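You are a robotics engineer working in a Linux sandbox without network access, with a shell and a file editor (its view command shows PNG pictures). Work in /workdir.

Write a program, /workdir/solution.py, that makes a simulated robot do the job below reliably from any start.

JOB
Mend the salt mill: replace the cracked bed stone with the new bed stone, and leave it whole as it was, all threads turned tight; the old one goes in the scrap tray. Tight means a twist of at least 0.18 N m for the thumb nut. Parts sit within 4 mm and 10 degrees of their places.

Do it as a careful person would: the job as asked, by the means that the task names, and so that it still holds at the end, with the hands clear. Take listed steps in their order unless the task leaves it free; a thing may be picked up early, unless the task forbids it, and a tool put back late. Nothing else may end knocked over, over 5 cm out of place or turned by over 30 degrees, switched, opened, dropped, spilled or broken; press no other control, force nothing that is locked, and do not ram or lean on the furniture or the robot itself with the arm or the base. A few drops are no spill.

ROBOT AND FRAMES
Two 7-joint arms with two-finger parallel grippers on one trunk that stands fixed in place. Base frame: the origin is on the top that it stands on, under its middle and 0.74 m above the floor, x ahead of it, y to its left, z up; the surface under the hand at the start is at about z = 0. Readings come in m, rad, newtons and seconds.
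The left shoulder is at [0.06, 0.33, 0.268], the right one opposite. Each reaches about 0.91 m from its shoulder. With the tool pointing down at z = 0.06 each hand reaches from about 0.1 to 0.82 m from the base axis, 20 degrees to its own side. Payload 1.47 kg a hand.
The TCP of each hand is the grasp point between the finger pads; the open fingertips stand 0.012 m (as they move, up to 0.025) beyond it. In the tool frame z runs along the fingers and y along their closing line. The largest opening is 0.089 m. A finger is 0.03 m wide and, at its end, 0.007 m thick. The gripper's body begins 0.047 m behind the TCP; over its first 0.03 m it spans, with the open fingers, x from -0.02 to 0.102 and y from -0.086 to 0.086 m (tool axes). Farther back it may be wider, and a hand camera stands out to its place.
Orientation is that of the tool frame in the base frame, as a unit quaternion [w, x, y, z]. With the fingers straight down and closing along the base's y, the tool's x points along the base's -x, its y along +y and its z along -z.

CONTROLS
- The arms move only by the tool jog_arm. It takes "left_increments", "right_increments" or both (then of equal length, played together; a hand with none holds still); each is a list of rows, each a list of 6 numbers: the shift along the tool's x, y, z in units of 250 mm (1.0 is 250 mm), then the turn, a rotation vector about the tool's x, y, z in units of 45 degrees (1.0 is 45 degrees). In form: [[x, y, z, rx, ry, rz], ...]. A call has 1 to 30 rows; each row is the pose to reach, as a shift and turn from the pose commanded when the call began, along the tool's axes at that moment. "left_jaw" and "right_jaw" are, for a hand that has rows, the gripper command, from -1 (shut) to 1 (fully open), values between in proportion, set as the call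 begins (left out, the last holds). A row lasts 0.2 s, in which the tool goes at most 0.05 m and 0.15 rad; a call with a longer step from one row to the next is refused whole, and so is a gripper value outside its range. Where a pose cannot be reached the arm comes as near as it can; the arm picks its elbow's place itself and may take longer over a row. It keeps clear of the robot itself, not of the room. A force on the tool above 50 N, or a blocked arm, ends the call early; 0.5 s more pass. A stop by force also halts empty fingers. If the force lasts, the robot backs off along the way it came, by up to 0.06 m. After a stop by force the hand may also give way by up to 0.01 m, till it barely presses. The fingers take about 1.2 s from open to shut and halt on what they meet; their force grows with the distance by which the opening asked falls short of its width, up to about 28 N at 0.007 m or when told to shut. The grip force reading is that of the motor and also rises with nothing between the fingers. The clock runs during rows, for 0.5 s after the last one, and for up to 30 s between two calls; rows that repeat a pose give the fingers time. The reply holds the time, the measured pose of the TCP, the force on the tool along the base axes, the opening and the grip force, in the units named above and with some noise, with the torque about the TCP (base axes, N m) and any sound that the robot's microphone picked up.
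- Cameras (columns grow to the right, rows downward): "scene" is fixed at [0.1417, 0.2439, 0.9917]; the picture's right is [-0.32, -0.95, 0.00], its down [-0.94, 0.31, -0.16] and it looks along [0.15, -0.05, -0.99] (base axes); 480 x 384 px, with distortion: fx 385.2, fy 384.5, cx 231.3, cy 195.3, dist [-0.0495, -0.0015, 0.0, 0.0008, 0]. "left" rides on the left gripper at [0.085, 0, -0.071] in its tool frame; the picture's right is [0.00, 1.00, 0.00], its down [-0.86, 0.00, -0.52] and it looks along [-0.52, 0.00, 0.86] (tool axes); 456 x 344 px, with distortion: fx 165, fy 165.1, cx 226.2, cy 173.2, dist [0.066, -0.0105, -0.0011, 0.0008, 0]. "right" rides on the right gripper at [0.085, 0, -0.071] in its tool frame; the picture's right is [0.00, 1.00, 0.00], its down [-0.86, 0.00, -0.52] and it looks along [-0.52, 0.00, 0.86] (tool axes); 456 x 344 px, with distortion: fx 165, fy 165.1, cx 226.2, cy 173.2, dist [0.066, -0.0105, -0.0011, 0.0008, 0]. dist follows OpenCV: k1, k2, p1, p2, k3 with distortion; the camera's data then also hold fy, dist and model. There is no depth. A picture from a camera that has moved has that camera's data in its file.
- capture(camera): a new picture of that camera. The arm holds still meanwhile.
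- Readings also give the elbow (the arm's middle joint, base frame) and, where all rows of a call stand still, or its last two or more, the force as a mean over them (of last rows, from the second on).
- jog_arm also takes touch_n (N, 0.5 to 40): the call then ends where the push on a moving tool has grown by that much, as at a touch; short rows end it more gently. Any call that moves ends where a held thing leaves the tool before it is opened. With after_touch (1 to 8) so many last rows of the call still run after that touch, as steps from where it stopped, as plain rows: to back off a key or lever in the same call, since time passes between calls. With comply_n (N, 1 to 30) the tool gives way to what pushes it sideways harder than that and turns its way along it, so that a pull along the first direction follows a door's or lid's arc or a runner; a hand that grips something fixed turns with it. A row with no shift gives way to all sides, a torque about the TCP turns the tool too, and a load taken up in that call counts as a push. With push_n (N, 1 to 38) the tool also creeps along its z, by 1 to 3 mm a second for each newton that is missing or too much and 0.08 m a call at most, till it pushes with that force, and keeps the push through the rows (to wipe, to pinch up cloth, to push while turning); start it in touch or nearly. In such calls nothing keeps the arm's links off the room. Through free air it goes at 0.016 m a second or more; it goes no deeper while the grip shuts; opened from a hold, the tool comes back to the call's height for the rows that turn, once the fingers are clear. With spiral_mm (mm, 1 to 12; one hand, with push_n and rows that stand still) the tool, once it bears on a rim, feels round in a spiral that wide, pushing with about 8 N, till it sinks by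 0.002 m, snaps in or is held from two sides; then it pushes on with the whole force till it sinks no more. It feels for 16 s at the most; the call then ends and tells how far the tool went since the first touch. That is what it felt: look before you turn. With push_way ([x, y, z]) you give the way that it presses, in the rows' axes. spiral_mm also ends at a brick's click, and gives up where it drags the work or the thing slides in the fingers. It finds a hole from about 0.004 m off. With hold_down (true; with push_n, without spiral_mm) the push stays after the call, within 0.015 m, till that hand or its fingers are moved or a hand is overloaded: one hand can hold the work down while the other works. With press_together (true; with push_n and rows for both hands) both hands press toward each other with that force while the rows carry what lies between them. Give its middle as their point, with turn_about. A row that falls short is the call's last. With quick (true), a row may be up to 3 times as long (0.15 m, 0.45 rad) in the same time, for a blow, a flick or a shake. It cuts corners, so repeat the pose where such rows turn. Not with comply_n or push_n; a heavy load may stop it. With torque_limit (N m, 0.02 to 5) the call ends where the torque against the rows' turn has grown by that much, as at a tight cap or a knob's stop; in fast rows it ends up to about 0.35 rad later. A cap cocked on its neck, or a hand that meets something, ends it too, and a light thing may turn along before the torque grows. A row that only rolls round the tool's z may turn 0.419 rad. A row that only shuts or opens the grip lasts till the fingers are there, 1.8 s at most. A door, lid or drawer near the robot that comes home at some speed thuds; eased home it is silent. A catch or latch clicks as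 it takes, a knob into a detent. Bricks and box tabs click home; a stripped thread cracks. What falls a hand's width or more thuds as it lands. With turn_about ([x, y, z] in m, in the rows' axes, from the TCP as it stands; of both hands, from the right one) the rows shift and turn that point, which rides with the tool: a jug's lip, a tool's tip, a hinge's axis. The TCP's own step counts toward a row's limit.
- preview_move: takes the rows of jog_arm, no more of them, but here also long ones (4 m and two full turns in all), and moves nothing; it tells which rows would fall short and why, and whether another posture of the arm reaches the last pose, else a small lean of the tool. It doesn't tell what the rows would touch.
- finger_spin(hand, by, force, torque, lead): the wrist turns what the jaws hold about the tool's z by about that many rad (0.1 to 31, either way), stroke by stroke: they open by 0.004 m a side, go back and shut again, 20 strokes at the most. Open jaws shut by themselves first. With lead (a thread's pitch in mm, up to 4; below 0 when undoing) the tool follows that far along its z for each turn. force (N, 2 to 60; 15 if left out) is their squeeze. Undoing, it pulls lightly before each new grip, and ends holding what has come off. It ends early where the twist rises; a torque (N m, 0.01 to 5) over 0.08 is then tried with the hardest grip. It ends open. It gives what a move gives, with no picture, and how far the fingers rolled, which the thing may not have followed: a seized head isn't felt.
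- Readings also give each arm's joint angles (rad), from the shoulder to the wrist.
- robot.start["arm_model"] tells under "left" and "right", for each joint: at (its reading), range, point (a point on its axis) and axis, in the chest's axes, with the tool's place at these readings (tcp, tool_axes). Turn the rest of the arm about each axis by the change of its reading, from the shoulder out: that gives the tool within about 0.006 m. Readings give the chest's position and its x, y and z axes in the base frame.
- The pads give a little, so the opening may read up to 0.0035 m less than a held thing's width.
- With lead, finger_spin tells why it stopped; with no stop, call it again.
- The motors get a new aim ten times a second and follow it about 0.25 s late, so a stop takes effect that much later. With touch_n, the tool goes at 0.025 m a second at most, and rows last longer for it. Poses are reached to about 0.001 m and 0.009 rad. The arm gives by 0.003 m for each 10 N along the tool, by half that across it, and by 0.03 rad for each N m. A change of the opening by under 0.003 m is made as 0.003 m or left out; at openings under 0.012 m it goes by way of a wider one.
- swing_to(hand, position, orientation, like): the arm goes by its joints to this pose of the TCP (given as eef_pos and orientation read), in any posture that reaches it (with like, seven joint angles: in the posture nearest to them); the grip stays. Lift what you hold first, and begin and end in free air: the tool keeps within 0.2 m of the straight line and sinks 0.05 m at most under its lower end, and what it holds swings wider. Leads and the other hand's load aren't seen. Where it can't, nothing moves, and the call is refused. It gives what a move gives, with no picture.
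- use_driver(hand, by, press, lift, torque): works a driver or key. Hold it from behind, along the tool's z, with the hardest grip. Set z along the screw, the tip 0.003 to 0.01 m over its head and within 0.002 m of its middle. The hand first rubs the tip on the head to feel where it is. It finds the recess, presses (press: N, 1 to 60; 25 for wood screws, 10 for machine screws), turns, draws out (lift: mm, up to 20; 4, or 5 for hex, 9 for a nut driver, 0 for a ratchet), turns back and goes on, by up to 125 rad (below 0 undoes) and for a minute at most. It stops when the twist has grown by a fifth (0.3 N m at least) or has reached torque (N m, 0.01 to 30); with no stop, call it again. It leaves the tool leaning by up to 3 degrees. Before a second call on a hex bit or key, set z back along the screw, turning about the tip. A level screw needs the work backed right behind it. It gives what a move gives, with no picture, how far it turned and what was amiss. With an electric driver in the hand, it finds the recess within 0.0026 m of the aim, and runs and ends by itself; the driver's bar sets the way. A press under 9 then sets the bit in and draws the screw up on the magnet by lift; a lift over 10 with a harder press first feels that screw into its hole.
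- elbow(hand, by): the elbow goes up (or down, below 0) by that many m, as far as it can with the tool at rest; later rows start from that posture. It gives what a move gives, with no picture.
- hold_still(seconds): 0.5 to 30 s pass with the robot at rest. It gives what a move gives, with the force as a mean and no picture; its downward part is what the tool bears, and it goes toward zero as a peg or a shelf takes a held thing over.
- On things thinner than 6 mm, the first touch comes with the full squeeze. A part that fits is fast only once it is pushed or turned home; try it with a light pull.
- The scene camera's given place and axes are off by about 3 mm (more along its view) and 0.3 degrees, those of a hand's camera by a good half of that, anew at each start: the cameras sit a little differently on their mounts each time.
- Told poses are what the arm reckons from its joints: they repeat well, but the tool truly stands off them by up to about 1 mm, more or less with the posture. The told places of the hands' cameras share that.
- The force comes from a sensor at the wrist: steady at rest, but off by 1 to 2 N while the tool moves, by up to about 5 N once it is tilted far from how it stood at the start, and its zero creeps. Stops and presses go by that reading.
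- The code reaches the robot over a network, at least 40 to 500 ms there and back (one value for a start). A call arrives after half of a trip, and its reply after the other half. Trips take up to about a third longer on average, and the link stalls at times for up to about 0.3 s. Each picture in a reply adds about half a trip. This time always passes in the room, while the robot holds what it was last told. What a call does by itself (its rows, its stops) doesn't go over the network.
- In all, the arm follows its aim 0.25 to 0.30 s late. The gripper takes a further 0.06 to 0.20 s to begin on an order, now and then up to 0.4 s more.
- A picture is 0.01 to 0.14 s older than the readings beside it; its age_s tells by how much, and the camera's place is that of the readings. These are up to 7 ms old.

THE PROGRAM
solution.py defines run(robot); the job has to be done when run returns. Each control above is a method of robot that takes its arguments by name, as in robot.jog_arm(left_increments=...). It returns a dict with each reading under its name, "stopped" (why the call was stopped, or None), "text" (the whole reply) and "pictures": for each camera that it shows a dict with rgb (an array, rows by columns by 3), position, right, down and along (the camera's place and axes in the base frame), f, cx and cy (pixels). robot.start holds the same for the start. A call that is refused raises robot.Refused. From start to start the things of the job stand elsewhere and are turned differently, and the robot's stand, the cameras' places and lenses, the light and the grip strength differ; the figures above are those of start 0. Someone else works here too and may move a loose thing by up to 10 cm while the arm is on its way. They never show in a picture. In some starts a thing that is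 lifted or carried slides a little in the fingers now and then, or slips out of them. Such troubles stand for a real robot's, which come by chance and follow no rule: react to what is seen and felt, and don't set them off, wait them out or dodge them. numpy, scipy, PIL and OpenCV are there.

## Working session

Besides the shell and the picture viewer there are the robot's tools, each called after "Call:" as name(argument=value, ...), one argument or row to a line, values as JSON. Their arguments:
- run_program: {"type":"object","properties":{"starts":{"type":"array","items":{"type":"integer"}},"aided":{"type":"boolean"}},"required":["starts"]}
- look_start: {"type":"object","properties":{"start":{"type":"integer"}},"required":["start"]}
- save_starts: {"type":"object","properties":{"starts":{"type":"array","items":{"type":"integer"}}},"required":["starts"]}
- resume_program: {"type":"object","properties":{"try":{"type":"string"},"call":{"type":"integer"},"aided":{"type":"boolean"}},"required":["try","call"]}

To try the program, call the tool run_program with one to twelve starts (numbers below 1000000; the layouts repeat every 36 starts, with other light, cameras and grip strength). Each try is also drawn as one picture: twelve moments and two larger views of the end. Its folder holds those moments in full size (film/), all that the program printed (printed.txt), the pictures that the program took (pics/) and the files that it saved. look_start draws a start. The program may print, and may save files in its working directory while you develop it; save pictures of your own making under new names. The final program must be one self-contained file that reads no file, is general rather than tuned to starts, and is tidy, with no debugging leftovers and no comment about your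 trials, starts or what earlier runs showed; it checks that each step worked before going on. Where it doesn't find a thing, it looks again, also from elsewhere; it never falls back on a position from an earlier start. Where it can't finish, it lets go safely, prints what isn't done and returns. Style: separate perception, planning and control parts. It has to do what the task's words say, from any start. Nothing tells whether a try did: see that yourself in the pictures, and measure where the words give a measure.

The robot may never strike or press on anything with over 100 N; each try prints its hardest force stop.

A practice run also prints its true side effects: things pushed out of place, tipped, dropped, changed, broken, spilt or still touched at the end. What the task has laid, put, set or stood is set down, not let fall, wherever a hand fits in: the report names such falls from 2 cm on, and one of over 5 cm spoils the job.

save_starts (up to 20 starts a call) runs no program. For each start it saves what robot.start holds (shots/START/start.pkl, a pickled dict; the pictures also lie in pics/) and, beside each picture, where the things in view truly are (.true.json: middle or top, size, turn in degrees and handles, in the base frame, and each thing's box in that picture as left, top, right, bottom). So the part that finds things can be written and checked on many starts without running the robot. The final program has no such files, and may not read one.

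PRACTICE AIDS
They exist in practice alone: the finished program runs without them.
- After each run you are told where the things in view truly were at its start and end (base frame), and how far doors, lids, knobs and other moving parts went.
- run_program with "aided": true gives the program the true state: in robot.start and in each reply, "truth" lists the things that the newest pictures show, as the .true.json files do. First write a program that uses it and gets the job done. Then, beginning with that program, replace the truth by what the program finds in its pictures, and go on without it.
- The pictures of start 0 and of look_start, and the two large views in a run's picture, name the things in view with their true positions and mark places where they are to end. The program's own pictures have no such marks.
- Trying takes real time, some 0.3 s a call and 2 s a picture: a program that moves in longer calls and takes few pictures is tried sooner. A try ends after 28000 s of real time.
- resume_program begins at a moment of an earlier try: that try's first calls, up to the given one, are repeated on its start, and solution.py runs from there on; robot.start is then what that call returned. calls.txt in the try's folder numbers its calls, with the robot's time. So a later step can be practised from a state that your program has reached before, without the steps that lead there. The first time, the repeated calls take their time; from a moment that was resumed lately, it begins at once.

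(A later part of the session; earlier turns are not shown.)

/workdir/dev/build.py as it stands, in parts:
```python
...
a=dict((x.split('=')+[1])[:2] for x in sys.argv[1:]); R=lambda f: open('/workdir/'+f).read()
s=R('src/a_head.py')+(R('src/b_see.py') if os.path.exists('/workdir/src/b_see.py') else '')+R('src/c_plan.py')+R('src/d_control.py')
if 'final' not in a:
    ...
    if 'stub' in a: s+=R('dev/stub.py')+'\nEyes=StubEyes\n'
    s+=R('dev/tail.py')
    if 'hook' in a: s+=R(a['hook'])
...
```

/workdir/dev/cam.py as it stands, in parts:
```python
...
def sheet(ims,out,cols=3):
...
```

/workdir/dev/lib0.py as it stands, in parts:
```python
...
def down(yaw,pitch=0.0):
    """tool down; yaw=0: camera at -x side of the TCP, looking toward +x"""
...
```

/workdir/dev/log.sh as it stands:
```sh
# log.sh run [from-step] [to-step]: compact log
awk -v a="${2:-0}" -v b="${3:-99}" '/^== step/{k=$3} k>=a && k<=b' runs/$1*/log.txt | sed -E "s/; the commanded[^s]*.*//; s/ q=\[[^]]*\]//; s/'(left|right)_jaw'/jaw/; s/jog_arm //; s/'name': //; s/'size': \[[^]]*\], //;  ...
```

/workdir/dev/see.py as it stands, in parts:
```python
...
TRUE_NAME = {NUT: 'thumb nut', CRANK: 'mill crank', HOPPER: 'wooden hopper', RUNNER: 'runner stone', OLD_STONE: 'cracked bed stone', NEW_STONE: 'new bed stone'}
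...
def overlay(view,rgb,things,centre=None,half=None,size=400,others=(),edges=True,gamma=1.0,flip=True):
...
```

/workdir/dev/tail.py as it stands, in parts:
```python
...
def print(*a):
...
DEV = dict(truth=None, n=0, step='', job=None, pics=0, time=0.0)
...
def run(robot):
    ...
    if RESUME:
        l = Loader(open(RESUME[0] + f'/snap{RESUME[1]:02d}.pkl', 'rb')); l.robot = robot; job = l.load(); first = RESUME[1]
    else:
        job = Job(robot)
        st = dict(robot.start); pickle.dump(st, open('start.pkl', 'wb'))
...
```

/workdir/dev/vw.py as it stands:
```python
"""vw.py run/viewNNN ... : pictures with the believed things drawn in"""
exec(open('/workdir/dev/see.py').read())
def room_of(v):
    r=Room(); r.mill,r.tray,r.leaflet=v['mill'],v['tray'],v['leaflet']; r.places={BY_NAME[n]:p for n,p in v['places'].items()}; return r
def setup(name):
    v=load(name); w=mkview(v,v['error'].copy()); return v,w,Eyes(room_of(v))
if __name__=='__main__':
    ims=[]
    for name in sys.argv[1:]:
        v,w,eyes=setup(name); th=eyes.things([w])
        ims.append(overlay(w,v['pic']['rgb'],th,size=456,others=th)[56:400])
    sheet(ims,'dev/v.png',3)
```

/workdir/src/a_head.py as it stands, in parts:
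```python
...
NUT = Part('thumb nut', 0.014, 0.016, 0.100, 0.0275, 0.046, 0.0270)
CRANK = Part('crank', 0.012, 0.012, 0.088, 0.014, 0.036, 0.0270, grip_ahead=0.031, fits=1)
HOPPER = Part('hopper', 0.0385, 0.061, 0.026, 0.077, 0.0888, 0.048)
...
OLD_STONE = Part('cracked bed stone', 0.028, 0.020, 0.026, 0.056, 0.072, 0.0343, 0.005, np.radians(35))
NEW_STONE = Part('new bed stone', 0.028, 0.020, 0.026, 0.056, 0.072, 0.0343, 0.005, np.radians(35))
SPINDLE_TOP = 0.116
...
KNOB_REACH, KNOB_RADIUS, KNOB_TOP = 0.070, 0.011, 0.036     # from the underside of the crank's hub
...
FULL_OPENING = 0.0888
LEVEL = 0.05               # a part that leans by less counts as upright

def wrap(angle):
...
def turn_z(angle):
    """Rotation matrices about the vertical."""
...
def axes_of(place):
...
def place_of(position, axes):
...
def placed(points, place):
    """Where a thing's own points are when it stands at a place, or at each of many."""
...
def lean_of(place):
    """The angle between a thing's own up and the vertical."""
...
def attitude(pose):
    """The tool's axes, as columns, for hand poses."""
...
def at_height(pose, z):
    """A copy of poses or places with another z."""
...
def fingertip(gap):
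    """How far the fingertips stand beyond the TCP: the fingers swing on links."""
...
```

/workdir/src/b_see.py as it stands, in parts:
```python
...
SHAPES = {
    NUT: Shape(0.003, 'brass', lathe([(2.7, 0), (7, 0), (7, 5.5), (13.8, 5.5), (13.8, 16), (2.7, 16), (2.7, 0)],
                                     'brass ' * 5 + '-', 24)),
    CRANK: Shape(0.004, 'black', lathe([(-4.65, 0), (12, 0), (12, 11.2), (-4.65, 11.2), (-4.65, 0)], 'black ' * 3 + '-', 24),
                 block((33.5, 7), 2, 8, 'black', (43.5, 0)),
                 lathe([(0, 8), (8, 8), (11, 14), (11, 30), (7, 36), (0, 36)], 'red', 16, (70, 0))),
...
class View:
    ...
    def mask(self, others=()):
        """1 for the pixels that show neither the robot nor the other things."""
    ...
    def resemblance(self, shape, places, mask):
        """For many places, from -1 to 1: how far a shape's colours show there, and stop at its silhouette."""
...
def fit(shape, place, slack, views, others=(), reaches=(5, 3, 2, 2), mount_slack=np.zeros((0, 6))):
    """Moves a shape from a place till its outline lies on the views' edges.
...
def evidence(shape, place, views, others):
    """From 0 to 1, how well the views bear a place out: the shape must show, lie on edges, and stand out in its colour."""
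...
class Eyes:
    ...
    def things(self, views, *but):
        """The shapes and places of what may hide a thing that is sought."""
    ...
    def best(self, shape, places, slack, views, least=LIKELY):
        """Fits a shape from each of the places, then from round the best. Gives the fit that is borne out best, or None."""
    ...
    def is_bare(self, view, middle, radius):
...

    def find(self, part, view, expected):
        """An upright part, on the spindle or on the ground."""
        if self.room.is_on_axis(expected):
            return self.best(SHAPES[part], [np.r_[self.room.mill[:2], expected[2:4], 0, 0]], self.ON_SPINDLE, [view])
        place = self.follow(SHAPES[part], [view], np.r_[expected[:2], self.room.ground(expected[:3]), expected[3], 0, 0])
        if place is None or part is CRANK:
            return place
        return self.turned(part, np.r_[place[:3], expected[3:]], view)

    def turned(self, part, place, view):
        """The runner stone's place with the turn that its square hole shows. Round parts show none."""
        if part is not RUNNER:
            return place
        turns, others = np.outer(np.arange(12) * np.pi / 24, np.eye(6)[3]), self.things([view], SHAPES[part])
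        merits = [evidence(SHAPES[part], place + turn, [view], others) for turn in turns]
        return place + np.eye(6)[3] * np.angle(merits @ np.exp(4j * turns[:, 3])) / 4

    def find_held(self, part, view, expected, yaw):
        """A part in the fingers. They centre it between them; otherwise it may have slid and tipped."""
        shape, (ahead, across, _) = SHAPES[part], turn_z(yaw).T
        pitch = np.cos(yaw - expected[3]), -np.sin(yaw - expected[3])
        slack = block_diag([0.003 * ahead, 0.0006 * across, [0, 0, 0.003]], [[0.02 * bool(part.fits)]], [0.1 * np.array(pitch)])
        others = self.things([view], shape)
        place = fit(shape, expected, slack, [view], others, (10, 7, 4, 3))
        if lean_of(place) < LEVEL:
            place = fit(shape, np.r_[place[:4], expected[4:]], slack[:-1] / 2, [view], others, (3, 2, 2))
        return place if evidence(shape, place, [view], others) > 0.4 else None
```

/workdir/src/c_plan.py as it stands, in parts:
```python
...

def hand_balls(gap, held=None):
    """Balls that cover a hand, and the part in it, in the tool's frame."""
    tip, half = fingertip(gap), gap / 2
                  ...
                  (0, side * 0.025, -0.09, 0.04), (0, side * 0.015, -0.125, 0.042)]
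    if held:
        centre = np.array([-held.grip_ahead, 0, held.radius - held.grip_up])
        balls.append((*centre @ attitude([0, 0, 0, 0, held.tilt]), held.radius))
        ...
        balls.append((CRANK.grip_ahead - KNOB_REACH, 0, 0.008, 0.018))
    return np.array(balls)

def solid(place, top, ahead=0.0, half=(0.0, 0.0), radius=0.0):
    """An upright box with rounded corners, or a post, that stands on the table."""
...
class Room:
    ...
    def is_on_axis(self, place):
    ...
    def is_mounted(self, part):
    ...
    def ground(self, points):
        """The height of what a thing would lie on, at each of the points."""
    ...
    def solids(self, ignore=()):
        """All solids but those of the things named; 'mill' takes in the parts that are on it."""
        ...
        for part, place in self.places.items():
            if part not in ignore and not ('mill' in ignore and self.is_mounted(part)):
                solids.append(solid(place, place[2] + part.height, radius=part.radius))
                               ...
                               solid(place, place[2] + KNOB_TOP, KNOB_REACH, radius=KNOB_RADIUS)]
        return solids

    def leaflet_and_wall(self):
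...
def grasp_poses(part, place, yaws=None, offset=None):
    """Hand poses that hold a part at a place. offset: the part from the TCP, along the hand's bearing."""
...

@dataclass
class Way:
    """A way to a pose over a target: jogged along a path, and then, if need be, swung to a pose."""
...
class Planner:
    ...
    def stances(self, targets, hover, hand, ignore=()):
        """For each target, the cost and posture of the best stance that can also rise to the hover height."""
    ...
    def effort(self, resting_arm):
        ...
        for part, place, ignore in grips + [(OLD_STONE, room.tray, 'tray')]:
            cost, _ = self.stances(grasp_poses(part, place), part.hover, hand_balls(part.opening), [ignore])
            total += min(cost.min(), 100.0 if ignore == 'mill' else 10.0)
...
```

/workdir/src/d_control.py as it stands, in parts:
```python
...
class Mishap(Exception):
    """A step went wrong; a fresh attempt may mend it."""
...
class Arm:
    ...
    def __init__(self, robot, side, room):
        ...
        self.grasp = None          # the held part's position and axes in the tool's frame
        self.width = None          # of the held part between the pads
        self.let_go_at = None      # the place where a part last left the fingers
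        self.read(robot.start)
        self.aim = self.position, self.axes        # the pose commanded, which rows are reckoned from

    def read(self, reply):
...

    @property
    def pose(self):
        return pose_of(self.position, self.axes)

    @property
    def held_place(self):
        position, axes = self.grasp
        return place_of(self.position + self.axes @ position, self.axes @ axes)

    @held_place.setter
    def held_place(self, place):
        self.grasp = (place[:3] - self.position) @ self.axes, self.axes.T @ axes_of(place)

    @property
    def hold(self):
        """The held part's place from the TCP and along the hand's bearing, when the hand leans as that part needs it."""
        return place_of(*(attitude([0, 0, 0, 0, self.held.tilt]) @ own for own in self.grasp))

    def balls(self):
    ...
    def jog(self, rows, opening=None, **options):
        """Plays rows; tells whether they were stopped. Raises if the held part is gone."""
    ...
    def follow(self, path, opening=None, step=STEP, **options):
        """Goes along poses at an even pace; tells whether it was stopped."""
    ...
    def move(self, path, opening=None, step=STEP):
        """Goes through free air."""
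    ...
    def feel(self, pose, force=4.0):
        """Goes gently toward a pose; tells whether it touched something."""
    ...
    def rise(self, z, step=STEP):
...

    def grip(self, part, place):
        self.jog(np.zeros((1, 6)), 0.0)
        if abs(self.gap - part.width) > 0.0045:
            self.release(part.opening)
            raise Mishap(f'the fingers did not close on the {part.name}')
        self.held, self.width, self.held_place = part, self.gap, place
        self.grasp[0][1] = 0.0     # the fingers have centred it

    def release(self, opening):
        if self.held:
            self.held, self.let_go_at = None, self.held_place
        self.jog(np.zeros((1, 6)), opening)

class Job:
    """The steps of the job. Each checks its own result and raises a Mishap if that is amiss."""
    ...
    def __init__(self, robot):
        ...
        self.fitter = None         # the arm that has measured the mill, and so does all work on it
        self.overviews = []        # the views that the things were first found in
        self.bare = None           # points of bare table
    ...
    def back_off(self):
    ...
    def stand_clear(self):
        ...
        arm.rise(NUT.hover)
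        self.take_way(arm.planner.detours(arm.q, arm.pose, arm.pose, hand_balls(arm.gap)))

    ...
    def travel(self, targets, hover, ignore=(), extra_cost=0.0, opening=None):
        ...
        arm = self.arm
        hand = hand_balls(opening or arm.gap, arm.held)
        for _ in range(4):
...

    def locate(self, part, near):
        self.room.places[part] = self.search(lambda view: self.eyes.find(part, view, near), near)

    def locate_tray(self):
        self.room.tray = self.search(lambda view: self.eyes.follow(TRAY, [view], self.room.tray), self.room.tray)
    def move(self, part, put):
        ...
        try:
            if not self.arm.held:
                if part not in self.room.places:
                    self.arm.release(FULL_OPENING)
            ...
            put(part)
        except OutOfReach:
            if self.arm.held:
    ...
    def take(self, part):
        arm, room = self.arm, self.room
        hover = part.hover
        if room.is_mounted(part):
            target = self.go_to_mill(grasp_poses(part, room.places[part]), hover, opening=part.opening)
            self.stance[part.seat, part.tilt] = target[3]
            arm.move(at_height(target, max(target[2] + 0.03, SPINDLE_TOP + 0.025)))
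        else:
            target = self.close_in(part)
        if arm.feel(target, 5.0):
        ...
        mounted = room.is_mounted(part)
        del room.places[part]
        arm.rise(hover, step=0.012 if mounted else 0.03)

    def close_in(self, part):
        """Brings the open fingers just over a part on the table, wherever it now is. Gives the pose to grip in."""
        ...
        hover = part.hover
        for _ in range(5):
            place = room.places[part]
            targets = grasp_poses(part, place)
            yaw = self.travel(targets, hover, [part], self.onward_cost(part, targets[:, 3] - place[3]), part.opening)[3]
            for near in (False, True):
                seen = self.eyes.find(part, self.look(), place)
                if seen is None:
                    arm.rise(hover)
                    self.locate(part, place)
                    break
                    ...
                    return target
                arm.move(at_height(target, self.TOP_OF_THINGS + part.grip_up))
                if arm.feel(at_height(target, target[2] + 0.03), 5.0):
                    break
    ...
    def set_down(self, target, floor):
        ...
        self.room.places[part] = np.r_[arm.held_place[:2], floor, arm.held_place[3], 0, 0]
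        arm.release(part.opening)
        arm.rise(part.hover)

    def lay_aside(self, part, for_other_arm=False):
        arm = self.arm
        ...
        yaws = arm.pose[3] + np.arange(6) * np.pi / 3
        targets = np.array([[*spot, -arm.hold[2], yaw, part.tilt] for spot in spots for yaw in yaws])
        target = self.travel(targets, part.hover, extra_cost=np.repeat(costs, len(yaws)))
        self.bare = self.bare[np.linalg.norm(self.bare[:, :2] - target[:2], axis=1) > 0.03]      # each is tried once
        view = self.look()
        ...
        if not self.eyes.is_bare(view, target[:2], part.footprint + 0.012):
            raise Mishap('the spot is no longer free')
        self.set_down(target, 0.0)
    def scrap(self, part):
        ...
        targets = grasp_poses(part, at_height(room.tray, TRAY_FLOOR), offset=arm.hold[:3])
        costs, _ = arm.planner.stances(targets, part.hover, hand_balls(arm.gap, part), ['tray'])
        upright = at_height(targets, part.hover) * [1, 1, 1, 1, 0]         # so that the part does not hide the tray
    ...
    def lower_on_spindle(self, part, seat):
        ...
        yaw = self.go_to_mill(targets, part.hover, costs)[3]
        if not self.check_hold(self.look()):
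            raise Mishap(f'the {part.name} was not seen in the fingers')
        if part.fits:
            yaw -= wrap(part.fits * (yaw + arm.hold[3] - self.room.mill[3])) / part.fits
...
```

```bash
cd /workdir; export OMP_NUM_THREADS=1 OPENBLAS_NUM_THREADS=1; rm -rf /tmp/src_v2; cp -r src /tmp/src_v2; python3 - <<'E'
def rep(a,b,n=1):
    global s
    assert s.count(a)>=1,a
    s=s.replace(a,b,n)
def span(a,b,new):
    global s
    i=s.index(a); j=s.index(b,i); s=s[:i]+new+s[j:]

s=open('src/a_head.py').read()
span("    @property\n    def footprint","\n\nNUT = ",'''    @property
    def footprint(self):
        """The radius of table that it takes up round its middle."""
        return 0.05 if self is CRANK else self.radius

    @property
    def barrel(self):
        """The middle and the radius of a round piece that it can be taken by however it lies."""
        if self is CRANK:
            return np.array([KNOB_REACH, 0.0, 0.022]), KNOB_RADIUS
        return np.array([0.0, 0.0, {NUT: 0.0107, HOPPER: 0.025}.get(self, self.height / 2)]), self.radius

    @property
    def balls(self):
        """Balls (x, y, z, radius) in its own frame that stand for it while it is carried."""
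        return [(0.0, 0.0, self.radius, self.radius)] + [(KNOB_REACH, 0.0, 0.019, 0.018)] * (self is CRANK)
''')
rep("LEVEL = 0.05               # a part that leans by less counts as upright","LEVEL = 0.12               # a part that leans by less counts as upright")
open('src/a_head.py','w').write(s)

s=open('src/c_plan.py').read()
rep('''def hand_balls(gap, held=None):
    """Balls that cover a hand, and the part in it, in the tool's frame."""''','''def hand_balls(gap):
    """Balls that cover a hand, in the tool's frame."""''')
span("    if held:\n        centre = np.array([-held.grip_ahead","    return np.array(balls)","")
span("            if part not in ignore and not ('mill' in ignore","        return solids\n",'''            if part in ignore or 'mill' in ignore and self.is_mounted(part):
                continue
            if lean_of(place) > LEVEL:
                solids += [solid((x, y, 0, 0), z + radius, radius=radius) for *middle, radius in part.balls
                           for x, y, z in placed(np.array([middle]), place)]
                continue
            solids.append(solid(place, place[2] + part.height, radius=part.radius))
            if part is CRANK:
                solids += [solid(place, place[2] + part.height, KNOB_REACH / 2, (KNOB_REACH / 2, 0.007)),
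                           solid(place, place[2] + KNOB_TOP, KNOB_REACH, radius=KNOB_RADIUS)]
''')
rep('''@dataclass
class Way:''','''def righting_turn(place):
    """How far one swing of the hand turns a part toward upright; the hand leans an eighth of that the other way first."""
    return min(lean_of(place), np.radians(80))


def taking_poses(part, place, yaws=None):
    """Hand poses that take a part as it lies. One that lies over is taken by its barrel, with the camera toward its top."""
    if lean_of(place) < LEVEL:
        return grasp_poses(part, place, None if part is CRANK else yaws)
    up, (middle, radius) = axes_of(place)[:, 2], part.barrel
    if lean_of(place) < np.pi - LEVEL:
        yaws = [np.arctan2(-up[1], -up[0])]
    poses = grasp_poses(part, placed(middle[None], place)[0].tolist() + place[3:].tolist(), yaws, np.zeros(3))
    poses[:, 4] = -righting_turn(place) / 8
    depth = min(radius / 2, 0.012, poses[0, 2] - 0.006)        # of the barrel's middle between the pads
    poses[:, :3] -= attitude(poses) @ [-0.007, 0.0, fingertip(2 * radius) - depth]
    return poses


@dataclass
class Way:''')
rep("            cost, _ = self.stances(grasp_poses(part, place), part.hover","            cost, _ = self.stances(grasp_poses(part, place), part.hover")
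open('src/c_plan.py','w').write(s)

s=open('src/b_see.py').read()
span("    def find(self, part, view, expected):","    def turned(",'''    def find(self, part, view, expected):
        """An upright part, on the spindle or on the ground."""
        if self.room.is_on_axis(expected):
            return self.best(SHAPES[part], [np.r_[self.room.mill[:2], expected[2:4], 0, 0]], self.ON_SPINDLE, [view])
        place = self.follow(SHAPES[part], [view], np.r_[expected[:2], self.room.ground(expected[:3]), expected[3], 0, 0])
        if place is None or part is CRANK:
            return place
        return self.turned(part, np.r_[place[:3], expected[3], 0, 0], view)

    def find_fallen(self, part, view, near, radius=0.16):
        """A part that may lie anyhow: back on the spindle, on any of its sides, or leaning on something."""
        shape, mill, views = SHAPES[part], self.room.mill, [view]
        others = self.things(views, shape)
        turns = near[3] + np.arange(36 if part is CRANK else 1) * np.pi / 18
        hung = [np.r_[mill[:2], z, yaw, 0, 0] for z in np.arange(part.seat, SPINDLE_TOP - 0.008, 0.008) for yaw in turns]
        rests = [self.best(shape, hung, self.ON_SPINDLE, views, 0.3)]
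        for roll in np.pi / 2 * np.array([0, 1, -1] if part is CRANK else [0, 1, 2]):
            turns = yaws(18 if part is CRANK or roll == np.pi / 2 else 1, roll=roll)
            rests.append(self.best(shape, self.guess(shape, turns, views, (near, radius)), self.ON_GROUND, views, 0.3))
        rests = [place for place in rests if place is not None]
        merits = [evidence(shape, place, views, others) for place in rests]
        return rests[np.argmax(merits)] if max(merits, default=0) > self.LIKELY else None

''')
rep('''        if lean_of(place) < LEVEL:
            place = fit(shape, np.r_[place[:4], expected[4:]], slack[:-1] / 2, [view], others, (3, 2, 2))
        return place if evidence''','''        if lean_of(place) < LEVEL:
            place = fit(shape, np.r_[place[:4], 0, 0], slack[:-1] / 2, [view], others, (3, 2, 2))
        return self.turned(part, place, view) if evidence''')
open('src/b_see.py','w').write(s)

s=open('src/d_control.py').read()
rep('''        self.width = None          # of the held part between the pads
''','''        self.width = None          # of the held part between the pads
        self.tilt = None           # of the hand when it puts the held part down
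        self.askew = False         # whether the held part has to be put down and taken afresh
''')
rep('''when the hand leans as that part needs it."""''','''when the hand leans to put it down."""''')
rep("self.held.tilt]) @ own for own in self.grasp))\n",'''self.tilt]) @ own for own in self.grasp))

    @property
    def depth(self):
        """How far the held part then reaches below the TCP."""
        return -placed(SHAPES[self.held].corners[:, 0], self.hold)[:, 2].min()

    def hand(self, gap=None):
        """Balls that cover the hand and the part in it, in the tool's frame."""
        load = [(*self.grasp[0] + self.grasp[1] @ middle, radius) for *middle, radius in (self.held.balls if self.held else ())]
        return np.vstack([hand_balls(gap or self.gap), *load])
''')
span("    def grip(self, part, place):","    def release(",'''    def grip(self, part, place):
        askew = lean_of(place) > LEVEL
        self.jog(np.zeros((1, 6)), 0.0)
        if abs(self.gap - (2 * part.barrel[1] if askew else part.width)) > 0.0045:
            self.release(part.opening)
            raise Mishap(f'the fingers did not close on the {part.name}')
        self.held, self.width, self.askew, self.held_place = part, self.gap, askew, place
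        self.tilt = 7 / 8 * righting_turn(place) if askew else part.tilt
        position, axes = self.grasp
        position[1] = -(axes @ part.barrel[0])[1]      # the fingers have centred it

''')
rep("hand = hand_balls(opening or arm.gap, arm.held)","hand = arm.hand(opening)")
rep("hand_balls(arm.gap, part), ['tray']","arm.hand(), ['tray']")
rep("arm.pose, hand_balls(arm.gap)))","arm.pose, arm.hand()))")
rep('''        self.overviews = []        #''','''        self.fallen = set()        # parts that may not be upright
        self.overviews = []        #''')
span("    def locate(self, part, near):","    def locate_tray",'''    def find(self, part, view, near):
        return (self.eyes.find_fallen if part in self.fallen else self.eyes.find)(part, view, near)

    def locate(self, part, near):
        """Looks for a part where it should be, and failing that all about and lying anyhow."""
        def find(view):
            place = self.find(part, view, near)
            if place is None:
                self.fallen.add(part)
                return self.eyes.find_fallen(part, view, near, 0.8)
            return place
        self.room.places[part] = self.search(find, near)

''')
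span('''            if not self.arm.held:
                if part not in self.room.places:''','''        except OutOfReach:''','''            for _ in range(5):
                if not self.arm.held:
                    self.take(part)
                if not self.arm.askew:
                    return put(part)
                self.lay_aside(part)
            raise Mishap(f'the {part.name} could not be stood up')
''')
rep('''        hover = part.hover
        if room.is_mounted(part):
            target = self.go_to''','''        hover = part.hover
        if part not in room.places:
            self.fallen.add(part)
            arm.release(FULL_OPENING)
            self.locate(part, arm.let_go_at)
        if room.is_mounted(part):
            target = self.go_to''')
rep('''        del room.places[part]
''','''        del room.places[part]
        if not arm.askew:
            self.fallen.discard(part)
''')
span("            targets = grasp_poses(part, place)\n","            arm.rise(hover)\n        raise Mishap(f'the {part.name} could not be reached')",'''            targets = taking_poses(part, place)
            target = self.travel(targets, hover, [part], self.onward_cost(part, targets[:, 3] - place[3]), part.opening)
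            for near in (False, True):
                seen = self.find(part, self.look(), place)
                if seen is None:
                    arm.rise(hover)
                    self.locate(part, place)
                    break
                room.places[part] = place = seen
                planned, target = target, taking_poses(part, place, target[3:4])[0]
                change = np.linalg.norm((target - planned)[:3]) + 0.05 * np.abs(wrap(target - planned)[3:]).sum()
                if change > (0.010 if near else 0.020):
                    break
                if near:
                    arm.move(at_height(target, arm.position[2]))
                    return target
                arm.move(at_height(target, self.TOP_OF_THINGS + target[2]))
                if arm.feel(at_height(target, target[2] + 0.03), 5.0):
                    break
''')
span("        arm.move(at_height(target, self.TOP_OF_THINGS + part.grip_up))\n        if not arm.feel(at_height(target, floor","        arm.release(part.opening)\n        arm.rise(part.hover)\n\n    def lay_aside",'''        down = at_height(target, floor + arm.depth)
        arm.move(at_height(down, down[2] + self.TOP_OF_THINGS))
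        if not arm.feel(at_height(down, down[2] - 0.008), 3.0) or arm.position[2] > down[2] + 0.008:
            raise Mishap(f'the {part.name} did not come to stand where it should')
        place = arm.held_place
        self.room.places[part] = place if lean_of(place) > np.pi / 4 else np.r_[place[:2], floor, place[3], 0, 0]
''')
rep('''        targets = np.array([[*spot, -arm.hold[2], yaw, part.tilt] for spot in spots for yaw in yaws])
''','''        middle = placed(SHAPES[part].middle[None], arm.hold)[0]
        targets = np.array([[*spot - (turn_z(yaw) @ middle)[:2], arm.depth, yaw, arm.tilt] for spot in spots for yaw in yaws])
''')
span("        self.bare = self.bare[np.linalg.norm(self.bare[:, :2] - target[:2], axis=1) > 0.03]","            raise Mishap('the spot is no",'''        spot = target[:3] + turn_z(target[3]) @ middle
        self.bare = self.bare[np.linalg.norm(self.bare[:, :2] - spot[:2], axis=1) > 0.03]        # each is tried once
        view = self.look()
        if not arm.askew:
            self.check_hold(view)
        if not self.eyes.is_bare(view, spot, part.footprint + 0.012):
''')
rep('''        if not self.check_hold(self.look()):
            raise Mishap(f'the {part.name} was not seen in the fingers')
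''','''        arm.askew = True           # unless it goes down
        if not self.check_hold(self.look()) or lean_of(arm.held_place) > LEVEL:
            raise Mishap(f'the {part.name} does not lie level in the fingers')
''')
open('src/d_control.py','w').write(s)
s=open('src/c_plan.py').read()
rep("placed(middle[None], place)[0].tolist() + place[3:].tolist()","np.r_[placed(middle[None], place)[0], place[3:]]")
open('src/c_plan.py','w').write(s)
E
cat > dev/h_flip.py <<'E'

def flipped(part, place):
    return place_of(place[:3] + [0, 0, 2 * part.barrel[0][2]], axes_of(place) @ np.diag([1., -1, -1]))
def shoot(job, part, near):
    DEV['step'] = 'shoot ' + part.name; found = None; near = placed(SHAPES[part].middle[None], near)[0]; near = np.r_[near, 0, 0, 0]
    for h, dy, off in ((0.26, 0, 0.15), (0.167, 1.2, 0), (0.075 + 0.03 * (part is HOPPER), 0, 0)):
        yaws_ = job.arm.pose[3] + dy + np.linspace(-1, 1, 7) * (h > 0.15)
        with suppress(Mishap):
            if h > 0.15: job.travel(np.array([[*(near[:2] - off * turn_z(y)[:2, 0]), h, y, 0] for y in yaws_]), h, opening=FULL_OPENING)
            else: job.arm.move(at_height(job.arm.pose, h))
            f = job.eyes.find_fallen(part, job.look(), near); found = found if f is None else f
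    job.arm.rise(0.167)
    return found
def tip(job, part, place):
    arm = job.arm; DEV['step'] = 'tip ' + part.name
    if part is CRANK:
        centre = placed(part.barrel[0][None], place)[0]
        targets = np.array([[*centre[:2], 0.037, place[3] + k * np.pi / 2, -0.17] for k in (1, -1)])
        targets[:, :2] += (turn_z(targets[:, 3]) @ [-0.009, 0, 0])[:, :2]
    else: targets = taking_poses(part, place)
    t = job.travel(targets, part.hover, [part], opening=part.opening)
    arm.move(at_height(t, t[2] + 0.05)); arm.feel(t, 5.0)
    arm.grip(part, flipped(part, place) if part is CRANK else place); del job.room.places[part]; arm.rise(part.hover)
    job.lay_aside(part); return job.room.places[part]
def collect(job):
    for part in FLIP:
        try:
            if part is OLD_STONE:
                job.take(part); job.lay_aside(part); shoot(job, part, job.room.places[part])
            place = job.room.places[part]
            if part is NEW_STONE: job.close_in(part); job.arm.rise(0.17); place = job.room.places[part]
            guess = tip(job, part, place if part is CRANK else flipped(part, place))
            seen = shoot(job, part, guess)
            if part not in (CRANK, OLD_STONE):
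                if seen is not None:
                    mid = placed(SHAPES[part].middle[None], seen)[0]
                    if axes_of(seen)[:, 2] @ axes_of(guess)[:, 2] < 0: seen = place_of(seen[:3] + 2 * part.barrel[0][2] * axes_of(seen)[:, 2], axes_of(seen) @ np.diag([1., -1, -1]))
                    guess = seen
                job.room.places[part] = guess
                shoot(job, part, tip(job, part, guess))
        except Mishap as m:
            print('failed', part.name, m); job.back_off()
            if job.arm.held: return
def HOOK(job):
    steps = job.steps(); job.steps = lambda: steps[:6] + [('collect', partial(collect, job))]
E
echo "FLIP=(NUT,CRANK,HOPPER,RUNNER,NEW_STONE,OLD_STONE)" >> dev/h_flip.py
python3 dev/build.py hook=dev/h_flip.py resume=030_start101:6
```

```text
Traceback (most recent call last):
  File "/workdir/dev/build.py", line 8, in <module>
    r,k=a['resume'].split(':'); res=(glob.glob(f'/workdir/runs/{r}_*')[0],int(k))
                                     ~~~~~~~~~~~~~~~~~~~~~~~~~~~~~~~~~^^^
IndexError: list index out of range
```

```bash
cd /workdir; python3 - <<'E'
s=open('dev/build.py').read()
s=s.replace("glob.glob(f'/workdir/runs/{r}_*')[0]","glob.glob(f'/workdir/runs/{r}*')[0]")
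open('dev/build.py','w').write(s)
s=open('dev/tail.py').read()
s=s.replace("first = RESUME[1]\n","""first = RESUME[1]
        if not hasattr(job, 'fallen'): job.fallen = set()
""")
open('dev/tail.py','w').write(s)
E
python3 dev/build.py hook=dev/h_flip.py resume=030_start101:6 calls=500
```

```text
/workdir/runs/030_start101 == step 6 scrap the cracked bed stone at 206.1 s, real 272 s, cpu 18 s, calls 115 ['115 206.1 s jog_arm']
```

Call:
resume_program(
  try="030_start101",
  call=115,
  aided=true,
)

```text
start 101: the program ran to its end; ended at 206 s after 0 calls; force stops 0; side effects: none; picture: runs/031_start101/film.png
truly, at the start (base frame, m): new bed stone middle [0.35, 0.244, 0.01], turned 71.0 degrees; runner stone middle [0.24, 0.25, 0.056], turned -90.0 degrees; wooden hopper middle [0.24, 0.25, 0.057], turned -90.0 degrees; mill crank middle [0.24, 0.215, 0.106], turned -90.0 degrees; thumb nut middle [0.24, 0.25, 0.108], turned -90.0 degrees; scrap top [0.155, 0.079, 0.004], turned -81.0 degrees; salt crock middle [0.52, 0.52, 0.059], turned -90.0 degrees; leaflet middle [0.527, -0.02, 0.133], turned -91.0 degrees
truly, at the end (base frame, m): new bed stone middle [0.35, 0.244, 0.01], turned 71.0 degrees; runner stone middle [0.192, -0.085, 0.01], turned -30.0 degrees; wooden hopper middle [0.359, 0.01, 0.031], turned -90.0 degrees; mill crank middle [0.3, -0.078, 0.018], turned -90.0 degrees; thumb nut middle [0.312, 0.082, 0.008], turned -46.0 degrees; cracked bed stone middle [0.24, 0.25, 0.036], turned -90.0 degrees; scrap top [0.155, 0.079, 0.004], turned -81.0 degrees; scrap tray middle [0.155, 0.079, 0.01], turned -81.0 degrees; leaflet middle [0.527, -0.02, 0.133], turned -91.0 degrees; herb crock middle [0.52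, -0.32, 0.059], turned -90.0 degrees
[collect 0] Traceback (most recent call last):
  File "solution.py", line 1795, in run
    Saver(open(f'snap{k:02d}.pkl', 'wb')).dump(job)
    ~~~~~~~~~~~~~~~~~~~~~~~~~~~~~~~~~~~~~~~~~~^^^^^
AttributeError: Can't get local object 'HOOK.<locals>.<lambda>'
```

```bash
cd /workdir; python3 - <<'E'
s=open('dev/h_flip.py').read()
s=s.replace("    steps = job.steps(); job.steps = lambda: steps[:6] + [('collect', partial(collect, job))]","    steps = job.steps(); Job.steps = lambda self: steps[:6] + [('collect', partial(collect, job))]")
open('dev/h_flip.py','w').write(s)
E
python3 dev/build.py hook=dev/h_flip.py resume=030_start101:6 calls=500
```

```text
/workdir/runs/030_start101 == step 6 scrap the cracked bed stone at 206.1 s, real 272 s, cpu 18 s, calls 115 ['115 206.1 s jog_arm']
```

Call:
resume_program(
  try="030_start101",
  call=115,
  aided=true,
)

```text
start 101: the program ran to its end; ended at 342 s after 88 calls; force stops 0; side effects: sm hopper is still touched; picture: runs/032_start101/film.png
truly, at the start (base frame, m): new bed stone middle [0.35, 0.244, 0.01], turned 71.0 degrees; runner stone middle [0.24, 0.25, 0.056], turned -90.0 degrees; wooden hopper middle [0.24, 0.25, 0.057], turned -90.0 degrees; mill crank middle [0.24, 0.215, 0.106], turned -90.0 degrees; thumb nut middle [0.24, 0.25, 0.108], turned -90.0 degrees; scrap top [0.155, 0.079, 0.004], turned -81.0 degrees; salt crock middle [0.52, 0.52, 0.059], turned -90.0 degrees; leaflet middle [0.527, -0.02, 0.133], turned -91.0 degrees
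truly, at the end (base frame, m): new bed stone middle [0.35, 0.244, 0.01], turned 71.0 degrees; runner stone middle [0.192, -0.085, 0.01], turned -30.0 degrees; wooden hopper middle [0.348, 0.069, 0.162], turned -169.0 degrees; mill crank middle [0.321, -0.129, 0.011], turned -151.0 degrees; thumb nut middle [-0.11, 0.112, 0.014], turned 99.0 degrees; cracked bed stone middle [0.24, 0.25, 0.036], turned -90.0 degrees; scrap top [0.155, 0.079, 0.004], turned -81.0 degrees; leaflet middle [0.527, -0.02, 0.133], turned -91.0 degrees; scrap tray middle [0.155, 0.079, 0.01], turned -81.0 degrees; herb crock middle [0.52, -0.32, 0.059], turned -90.0 degrees
[tip thumb nut 235] failed thumb nut the right arm has no clear way to where it is needed
[tip hopper 338] failed hopper the hopper did not come to stand where it should
[tip hopper 342] DONE at 341.5 s, real 152 s, cpu 15 s, calls 88
```

```bash
cd /workdir; export OMP_NUM_THREADS=1 OPENBLAS_NUM_THREADS=1; bash dev/log.sh 032 | grep -v "^ *view" | sed -E 's/ Tz=[^ ]*//' | cut -c1-170 | awk 'NR<=26 || /find|failed|swing|preview/ || NR>84'; ls runs/032*/view*; python3 dev/vw.py $(ls runs/032*/view*.pkl | sed 's/runs.//; s/.pkl//' | head -12)
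```

```text
== step 6 collect at 0.0 s, real 0 s, cpu 1 s, calls 0
   210.4 r n=11 {jaw: 0.04} p=[0.3048, 0.0903, 0.167] yaw=-51 F=[-0.7, 0.2, -0.3] g=0.0461
   211.9 r n=2  p=[0.3046, 0.0901, 0.0789] yaw=-51 F=[-0.5, 0.4, -0.2] g=0.0461
   214.7 r n=10 {'touch_n': 5.0} p=[0.3047, 0.0907, 0.0296] yaw=-51 F=[-0.6, 0.3, 0.0] g=0.0461
   216.2 r n=1 {jaw: -1.0} p=[0.3046, 0.0907, 0.0297] yaw=-51 F=[-0.7, 0.3, 0.0] g=0.0277
   218.5 r n=4  p=[0.3056, 0.0913, 0.166] yaw=-51 F=[-0.6, 0.4, -0.5] g=0.0277
   222.5 r n=13  p=[-0.0944, 0.1207, 0.1671] yaw=9 F=[-0.7, 0.4, -0.9] g=0.0277
      is_bare -> True ev 0.00 0.0s
   224.2 r n=2  p=[-0.0944, 0.1207, 0.0987] yaw=9 F=[-0.5, 0.5, -0.7] g=0.0277
   228.2 r n=16 {'touch_n': 3.0} p=[-0.0942, 0.1198, 0.0284] yaw=9 F=[-0.2, -0.1, 0.4] g=0.0277 row 16 (right hand): TOUCH
   229.5 r n=1 {jaw: 0.04} p=[-0.0944, 0.1198, 0.0284] yaw=9 F=[-0.8, 0.3, -0.1] g=0.0461
   231.1 r n=4  p=[-0.0948, 0.1195, 0.1669] yaw=9 F=[-0.9, 0.2, -0.4] g=0.0461
   232.4 r n=3  p=[-0.0953, 0.1197, 0.075] yaw=9 F=[-0.6, 0.5, -0.4] g=0.0461
      find_fallen thumb nut -> [-122.2, 114.4, 13.8, 84.7, 0.0, 90.0] ev 0.58 0.7s
   234.8 r n=3  p=[-0.095, 0.1188, 0.1672] yaw=9 F=[-0.8, 0.3, -0.4] g=0.0461
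failed thumb nut the right arm has no clear way to where it is needed
   238.3 r n=12 {jaw: -0.19} p=[0.291, -0.1149, 0.1672] yaw=0 F=[-0.5, 0.2, -0.1] g=0.036
   239.6 r n=2  p=[0.2909, -0.1156, 0.0876] yaw=0 F=[-0.7, 0.2, -0.3] g=0.036
   242.6 r n=11 {'touch_n': 5.0} p=[0.291, -0.1153, 0.0374] yaw=-0 F=[-0.6, 0.1, -0.3] g=0.036
   244.1 r n=1 {jaw: -1.0} p=[0.2909, -0.1154, 0.0376] yaw=-0 F=[-0.5, 0.4, 0.3] g=0.022
   245.4 r n=3  p=[0.29, -0.1159, 0.1661] yaw=-0 F=[-0.8, 0.3, -1.6] g=0.022
   247.8 r n=5  p=[0.2897, -0.1158, 0.3602] yaw=-0 F=[-0.7, 0.0, -1.4] g=0.022
   250.3 swing_t r n=0  p=[0.2984, -0.1598, 0.3596] yaw=-60 F=[-0.6, 0.1, -1.4] g=0.022
   252.8 r n=5  p=[0.2972, -0.1599, 0.1674] yaw=-60 F=[-0.9, 0.4, -1.0] g=0.022
      is_bare -> True ev 0.00 0.0s
   254.5 r n=2  p=[0.2975, -0.1603, 0.0938] yaw=-60 F=[-0.6, 0.4, -1.2] g=0.022
      find_fallen crank -> [340.8, -96.2, 12.0, 208.5, 0.0, -90.0] ev 0.66 2.2s
      find_fallen crank -> [341.8, -95.8, 12.0, 209.1, 0.0, -90.0] ev 0.79 1.9s
      find_fallen crank -> [341.5, -95.4, 12.0, 209.1, 0.0, -90.0] ev 0.70 2.4s
   283.6 swing_t r n=0  p=[0.3499, 0.0122, 0.3599] yaw=-15 F=[-0.3, -0.2, -0.2] g=0.0889
      find_fallen hopper -> [319.9, 64.2, 38.5, 379.4, 0.0, 90.0] ev 0.70 1.1s
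      find_fallen hopper -> None ev 0.43 0.9s
      find_fallen hopper -> None ev 0.44 1.0s
failed hopper the hopper did not come to stand where it should
runs/032_start101/view001.pkl
runs/032_start101/view002.pkl
runs/032_start101/view003.pkl
runs/032_start101/view004.pkl
runs/032_start101/view005.pkl
runs/032_start101/view006.pkl
runs/032_start101/view007.pkl
runs/032_start101/view008.pkl
runs/032_start101/view009.pkl
runs/032_start101/view010.pkl
runs/032_start101/view011.pkl
```

View /workdir/dev/v.png

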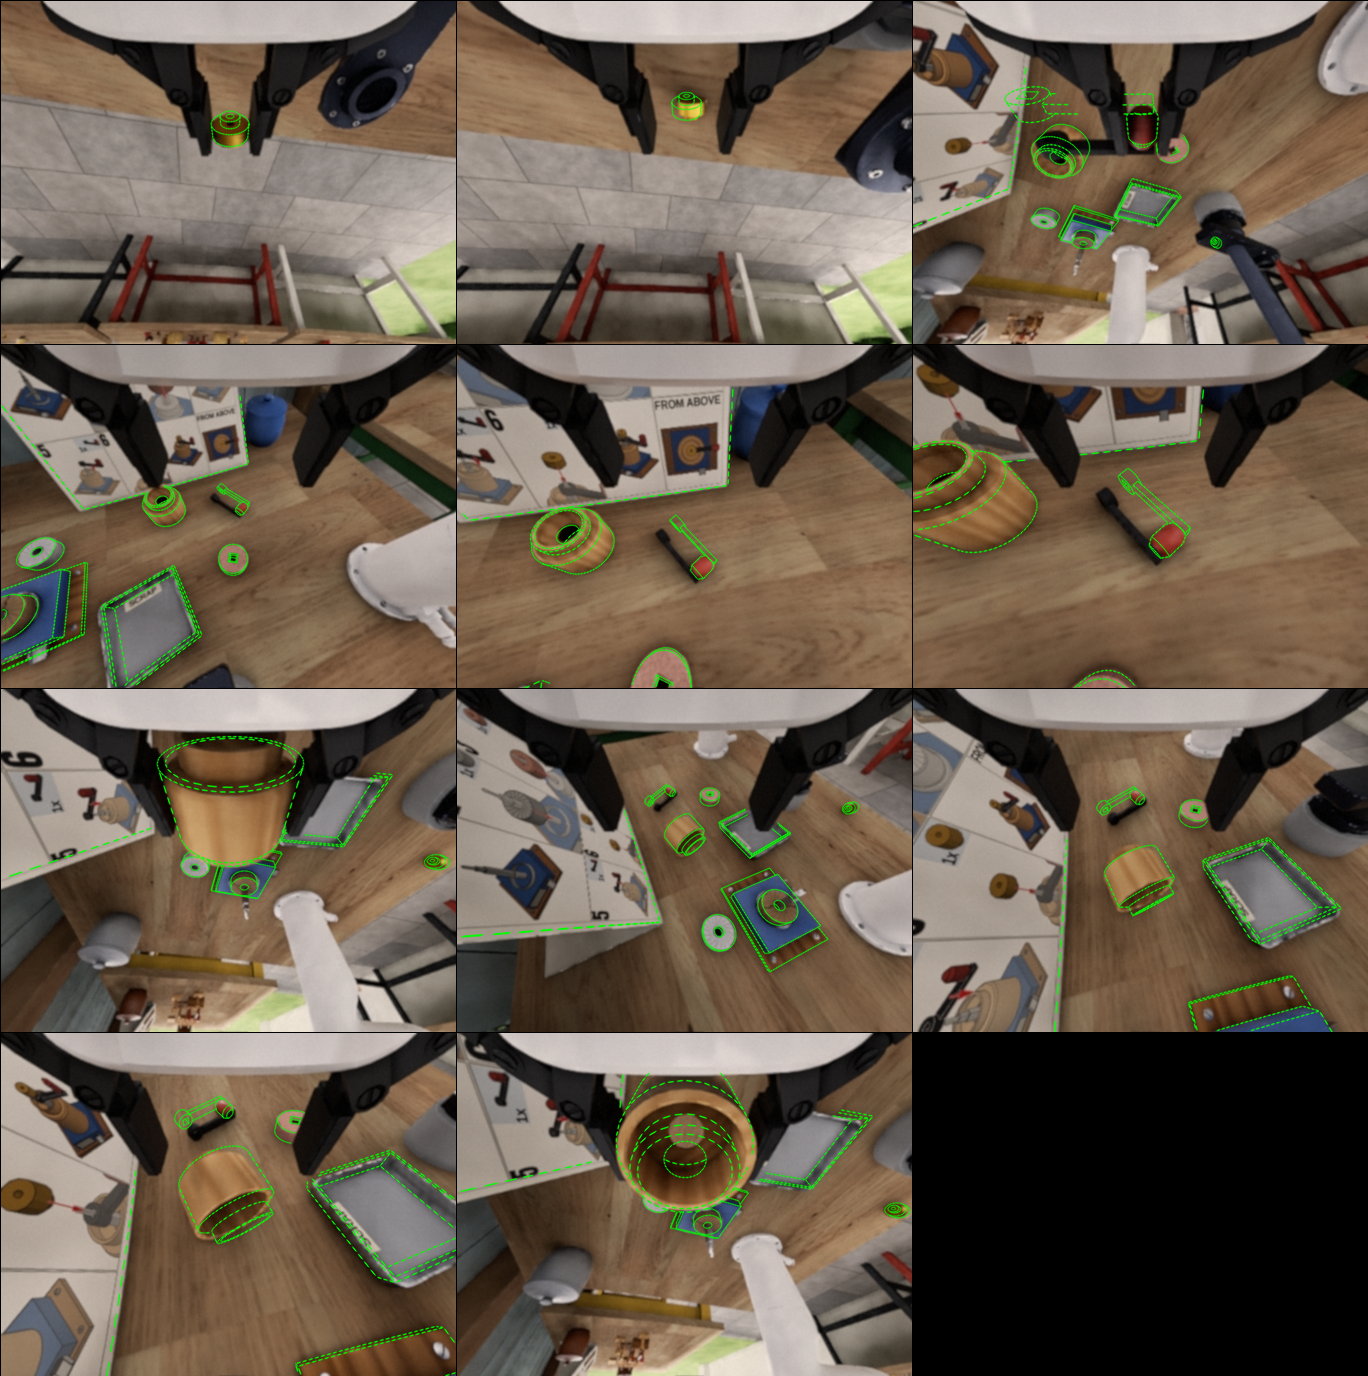

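```bash
cd /workdir; export OMP_NUM_THREADS=1 OPENBLAS_NUM_THREADS=1; cat > dev/t10.py <<'E'
exec(open('/workdir/dev/vw.py').read().split("if __name__")[0])
ims=[]
for name in sys.argv[1:]:
    v,w,eyes=setup(name); part=next(p for p in TRUE_NAME if p.name in v['step']); t=v['T'][TRUE_NAME[part]]; sh=SHAPES[part]; o=eyes.things([w],sh)
    print(name,{k:t[k] for k in t if k not in('name','box')})
    near=np.r_[t['centre'],0,0,0]
    for roll in np.pi/2*np.array([0,1,-1] if part is CRANK else [0,1,2]):
        G=list(eyes.guess(sh,yaws(18 if part is CRANK or roll==np.pi/2 else 1,roll=roll),[w],(near,0.16))); b=eyes.best(sh,G,eyes.ON_GROUND,[w],0.1)
        if b is not None: print('  roll',round(roll,1),'guess',G[0][:4],'best',b[:4],round(evidence(sh,b,[w],o),2),w.resemblance(sh,b[None],w.mask(o)).round(2))
        ims.append(overlay(w,v['pic']['rgb'],[(sh,b)] if b is not None else [],near[:3],max(0.025,part.footprint*1.6),220))
sheet(ims,'dev/v.png',6)
E
python3 dev/t10.py 032_start101/view0{02,04,08,09,10}
```

```text
032_start101/view002 {'centre': [-0.11, 0.112, 0.014], 'size': [0.028, 0.028, 0.016], 'yaw': 99.0, 'tilt': 90, 'foot_top_z': [-0.005, 0.033]}
  roll 0.0 guess [-0.113  0.111  0.     3.264] best [-0.114  0.113  0.     3.314] 0.46 [0.34]
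  roll 1.6 guess [-0.123  0.11   0.014  1.562] best [-0.12   0.111  0.014  1.627] 0.65 [0.43]
  roll 3.1 guess [-0.121  0.11   0.016  4.549] best [-0.117  0.112  0.016 -0.209] 0.44 [0.35]
032_start101/view004 {'centre': [0.321, -0.129, 0.011], 'size': [0.093, 0.024, 0.036], 'yaw': -151.0, 'tilt': 90, 'foot_top_z': [-0.001, 0.024]}
  roll 0.0 guess [ 0.341 -0.102  0.     3.825] best [ 0.339 -0.101  0.     3.872] 0.55 [0.33]
  roll 1.6 guess [ 0.288 -0.118  0.012  0.446] best [ 0.281 -0.124  0.012  0.432] 0.59 [0.17]
  roll -1.6 guess [ 0.34  -0.093  0.012  3.624] best [ 0.341 -0.096  0.012  3.644] 0.66 [0.39]
032_start101/view008 {'centre': [0.33, 0.035, 0.039], 'size': [0.077, 0.077, 0.061], 'yaw': -166.0, 'tilt': 90, 'foot_top_z': [-0.004, 0.081]}
  roll 0.0 guess [ 0.326  0.028 -0.     3.339] best [ 0.323  0.028  0.    -0.365] 0.44 [0.48]
  roll 1.6 guess [0.35  0.043 0.038 4.936] best [0.32  0.064 0.038 6.619] 0.7 [0.42]
  roll 3.1 guess [0.329 0.037 0.061 5.141] best [0.33  0.04  0.061 5.141] 0.48 [0.51]
032_start101/view009 {'centre': [0.33, 0.035, 0.039], 'size': [0.077, 0.077, 0.061], 'yaw': -166.0, 'tilt': 90, 'foot_top_z': [-0.004, 0.081]}
  roll 0.0 guess [ 0.33   0.029  0.    -0.448] best [ 0.33   0.034  0.    -0.458] 0.35 [0.6]
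  roll 1.6 guess [0.325 0.012 0.038 3.045] best [0.326 0.009 0.038 3.104] 0.41 [0.6]
  roll 3.1 guess [0.33  0.034 0.061 4.677] best [0.33  0.035 0.061 4.74 ] 0.35 [0.43]
032_start101/view010 {'centre': [0.33, 0.035, 0.039], 'size': [0.077, 0.077, 0.061], 'yaw': -166.0, 'tilt': 90, 'foot_top_z': [-0.004, 0.081]}
  roll 0.0 guess [ 0.328  0.027  0.    -0.611] best [ 0.331  0.027  0.    -0.618] 0.31 [0.58]
  roll 1.6 guess [0.325 0.011 0.039 3.02 ] best [0.354 0.037 0.038 4.738] 0.38 [0.57]
  roll 3.1 guess [0.332 0.036 0.061 2.979] best [0.33  0.037 0.061 4.407] 0.35 [0.44]
```

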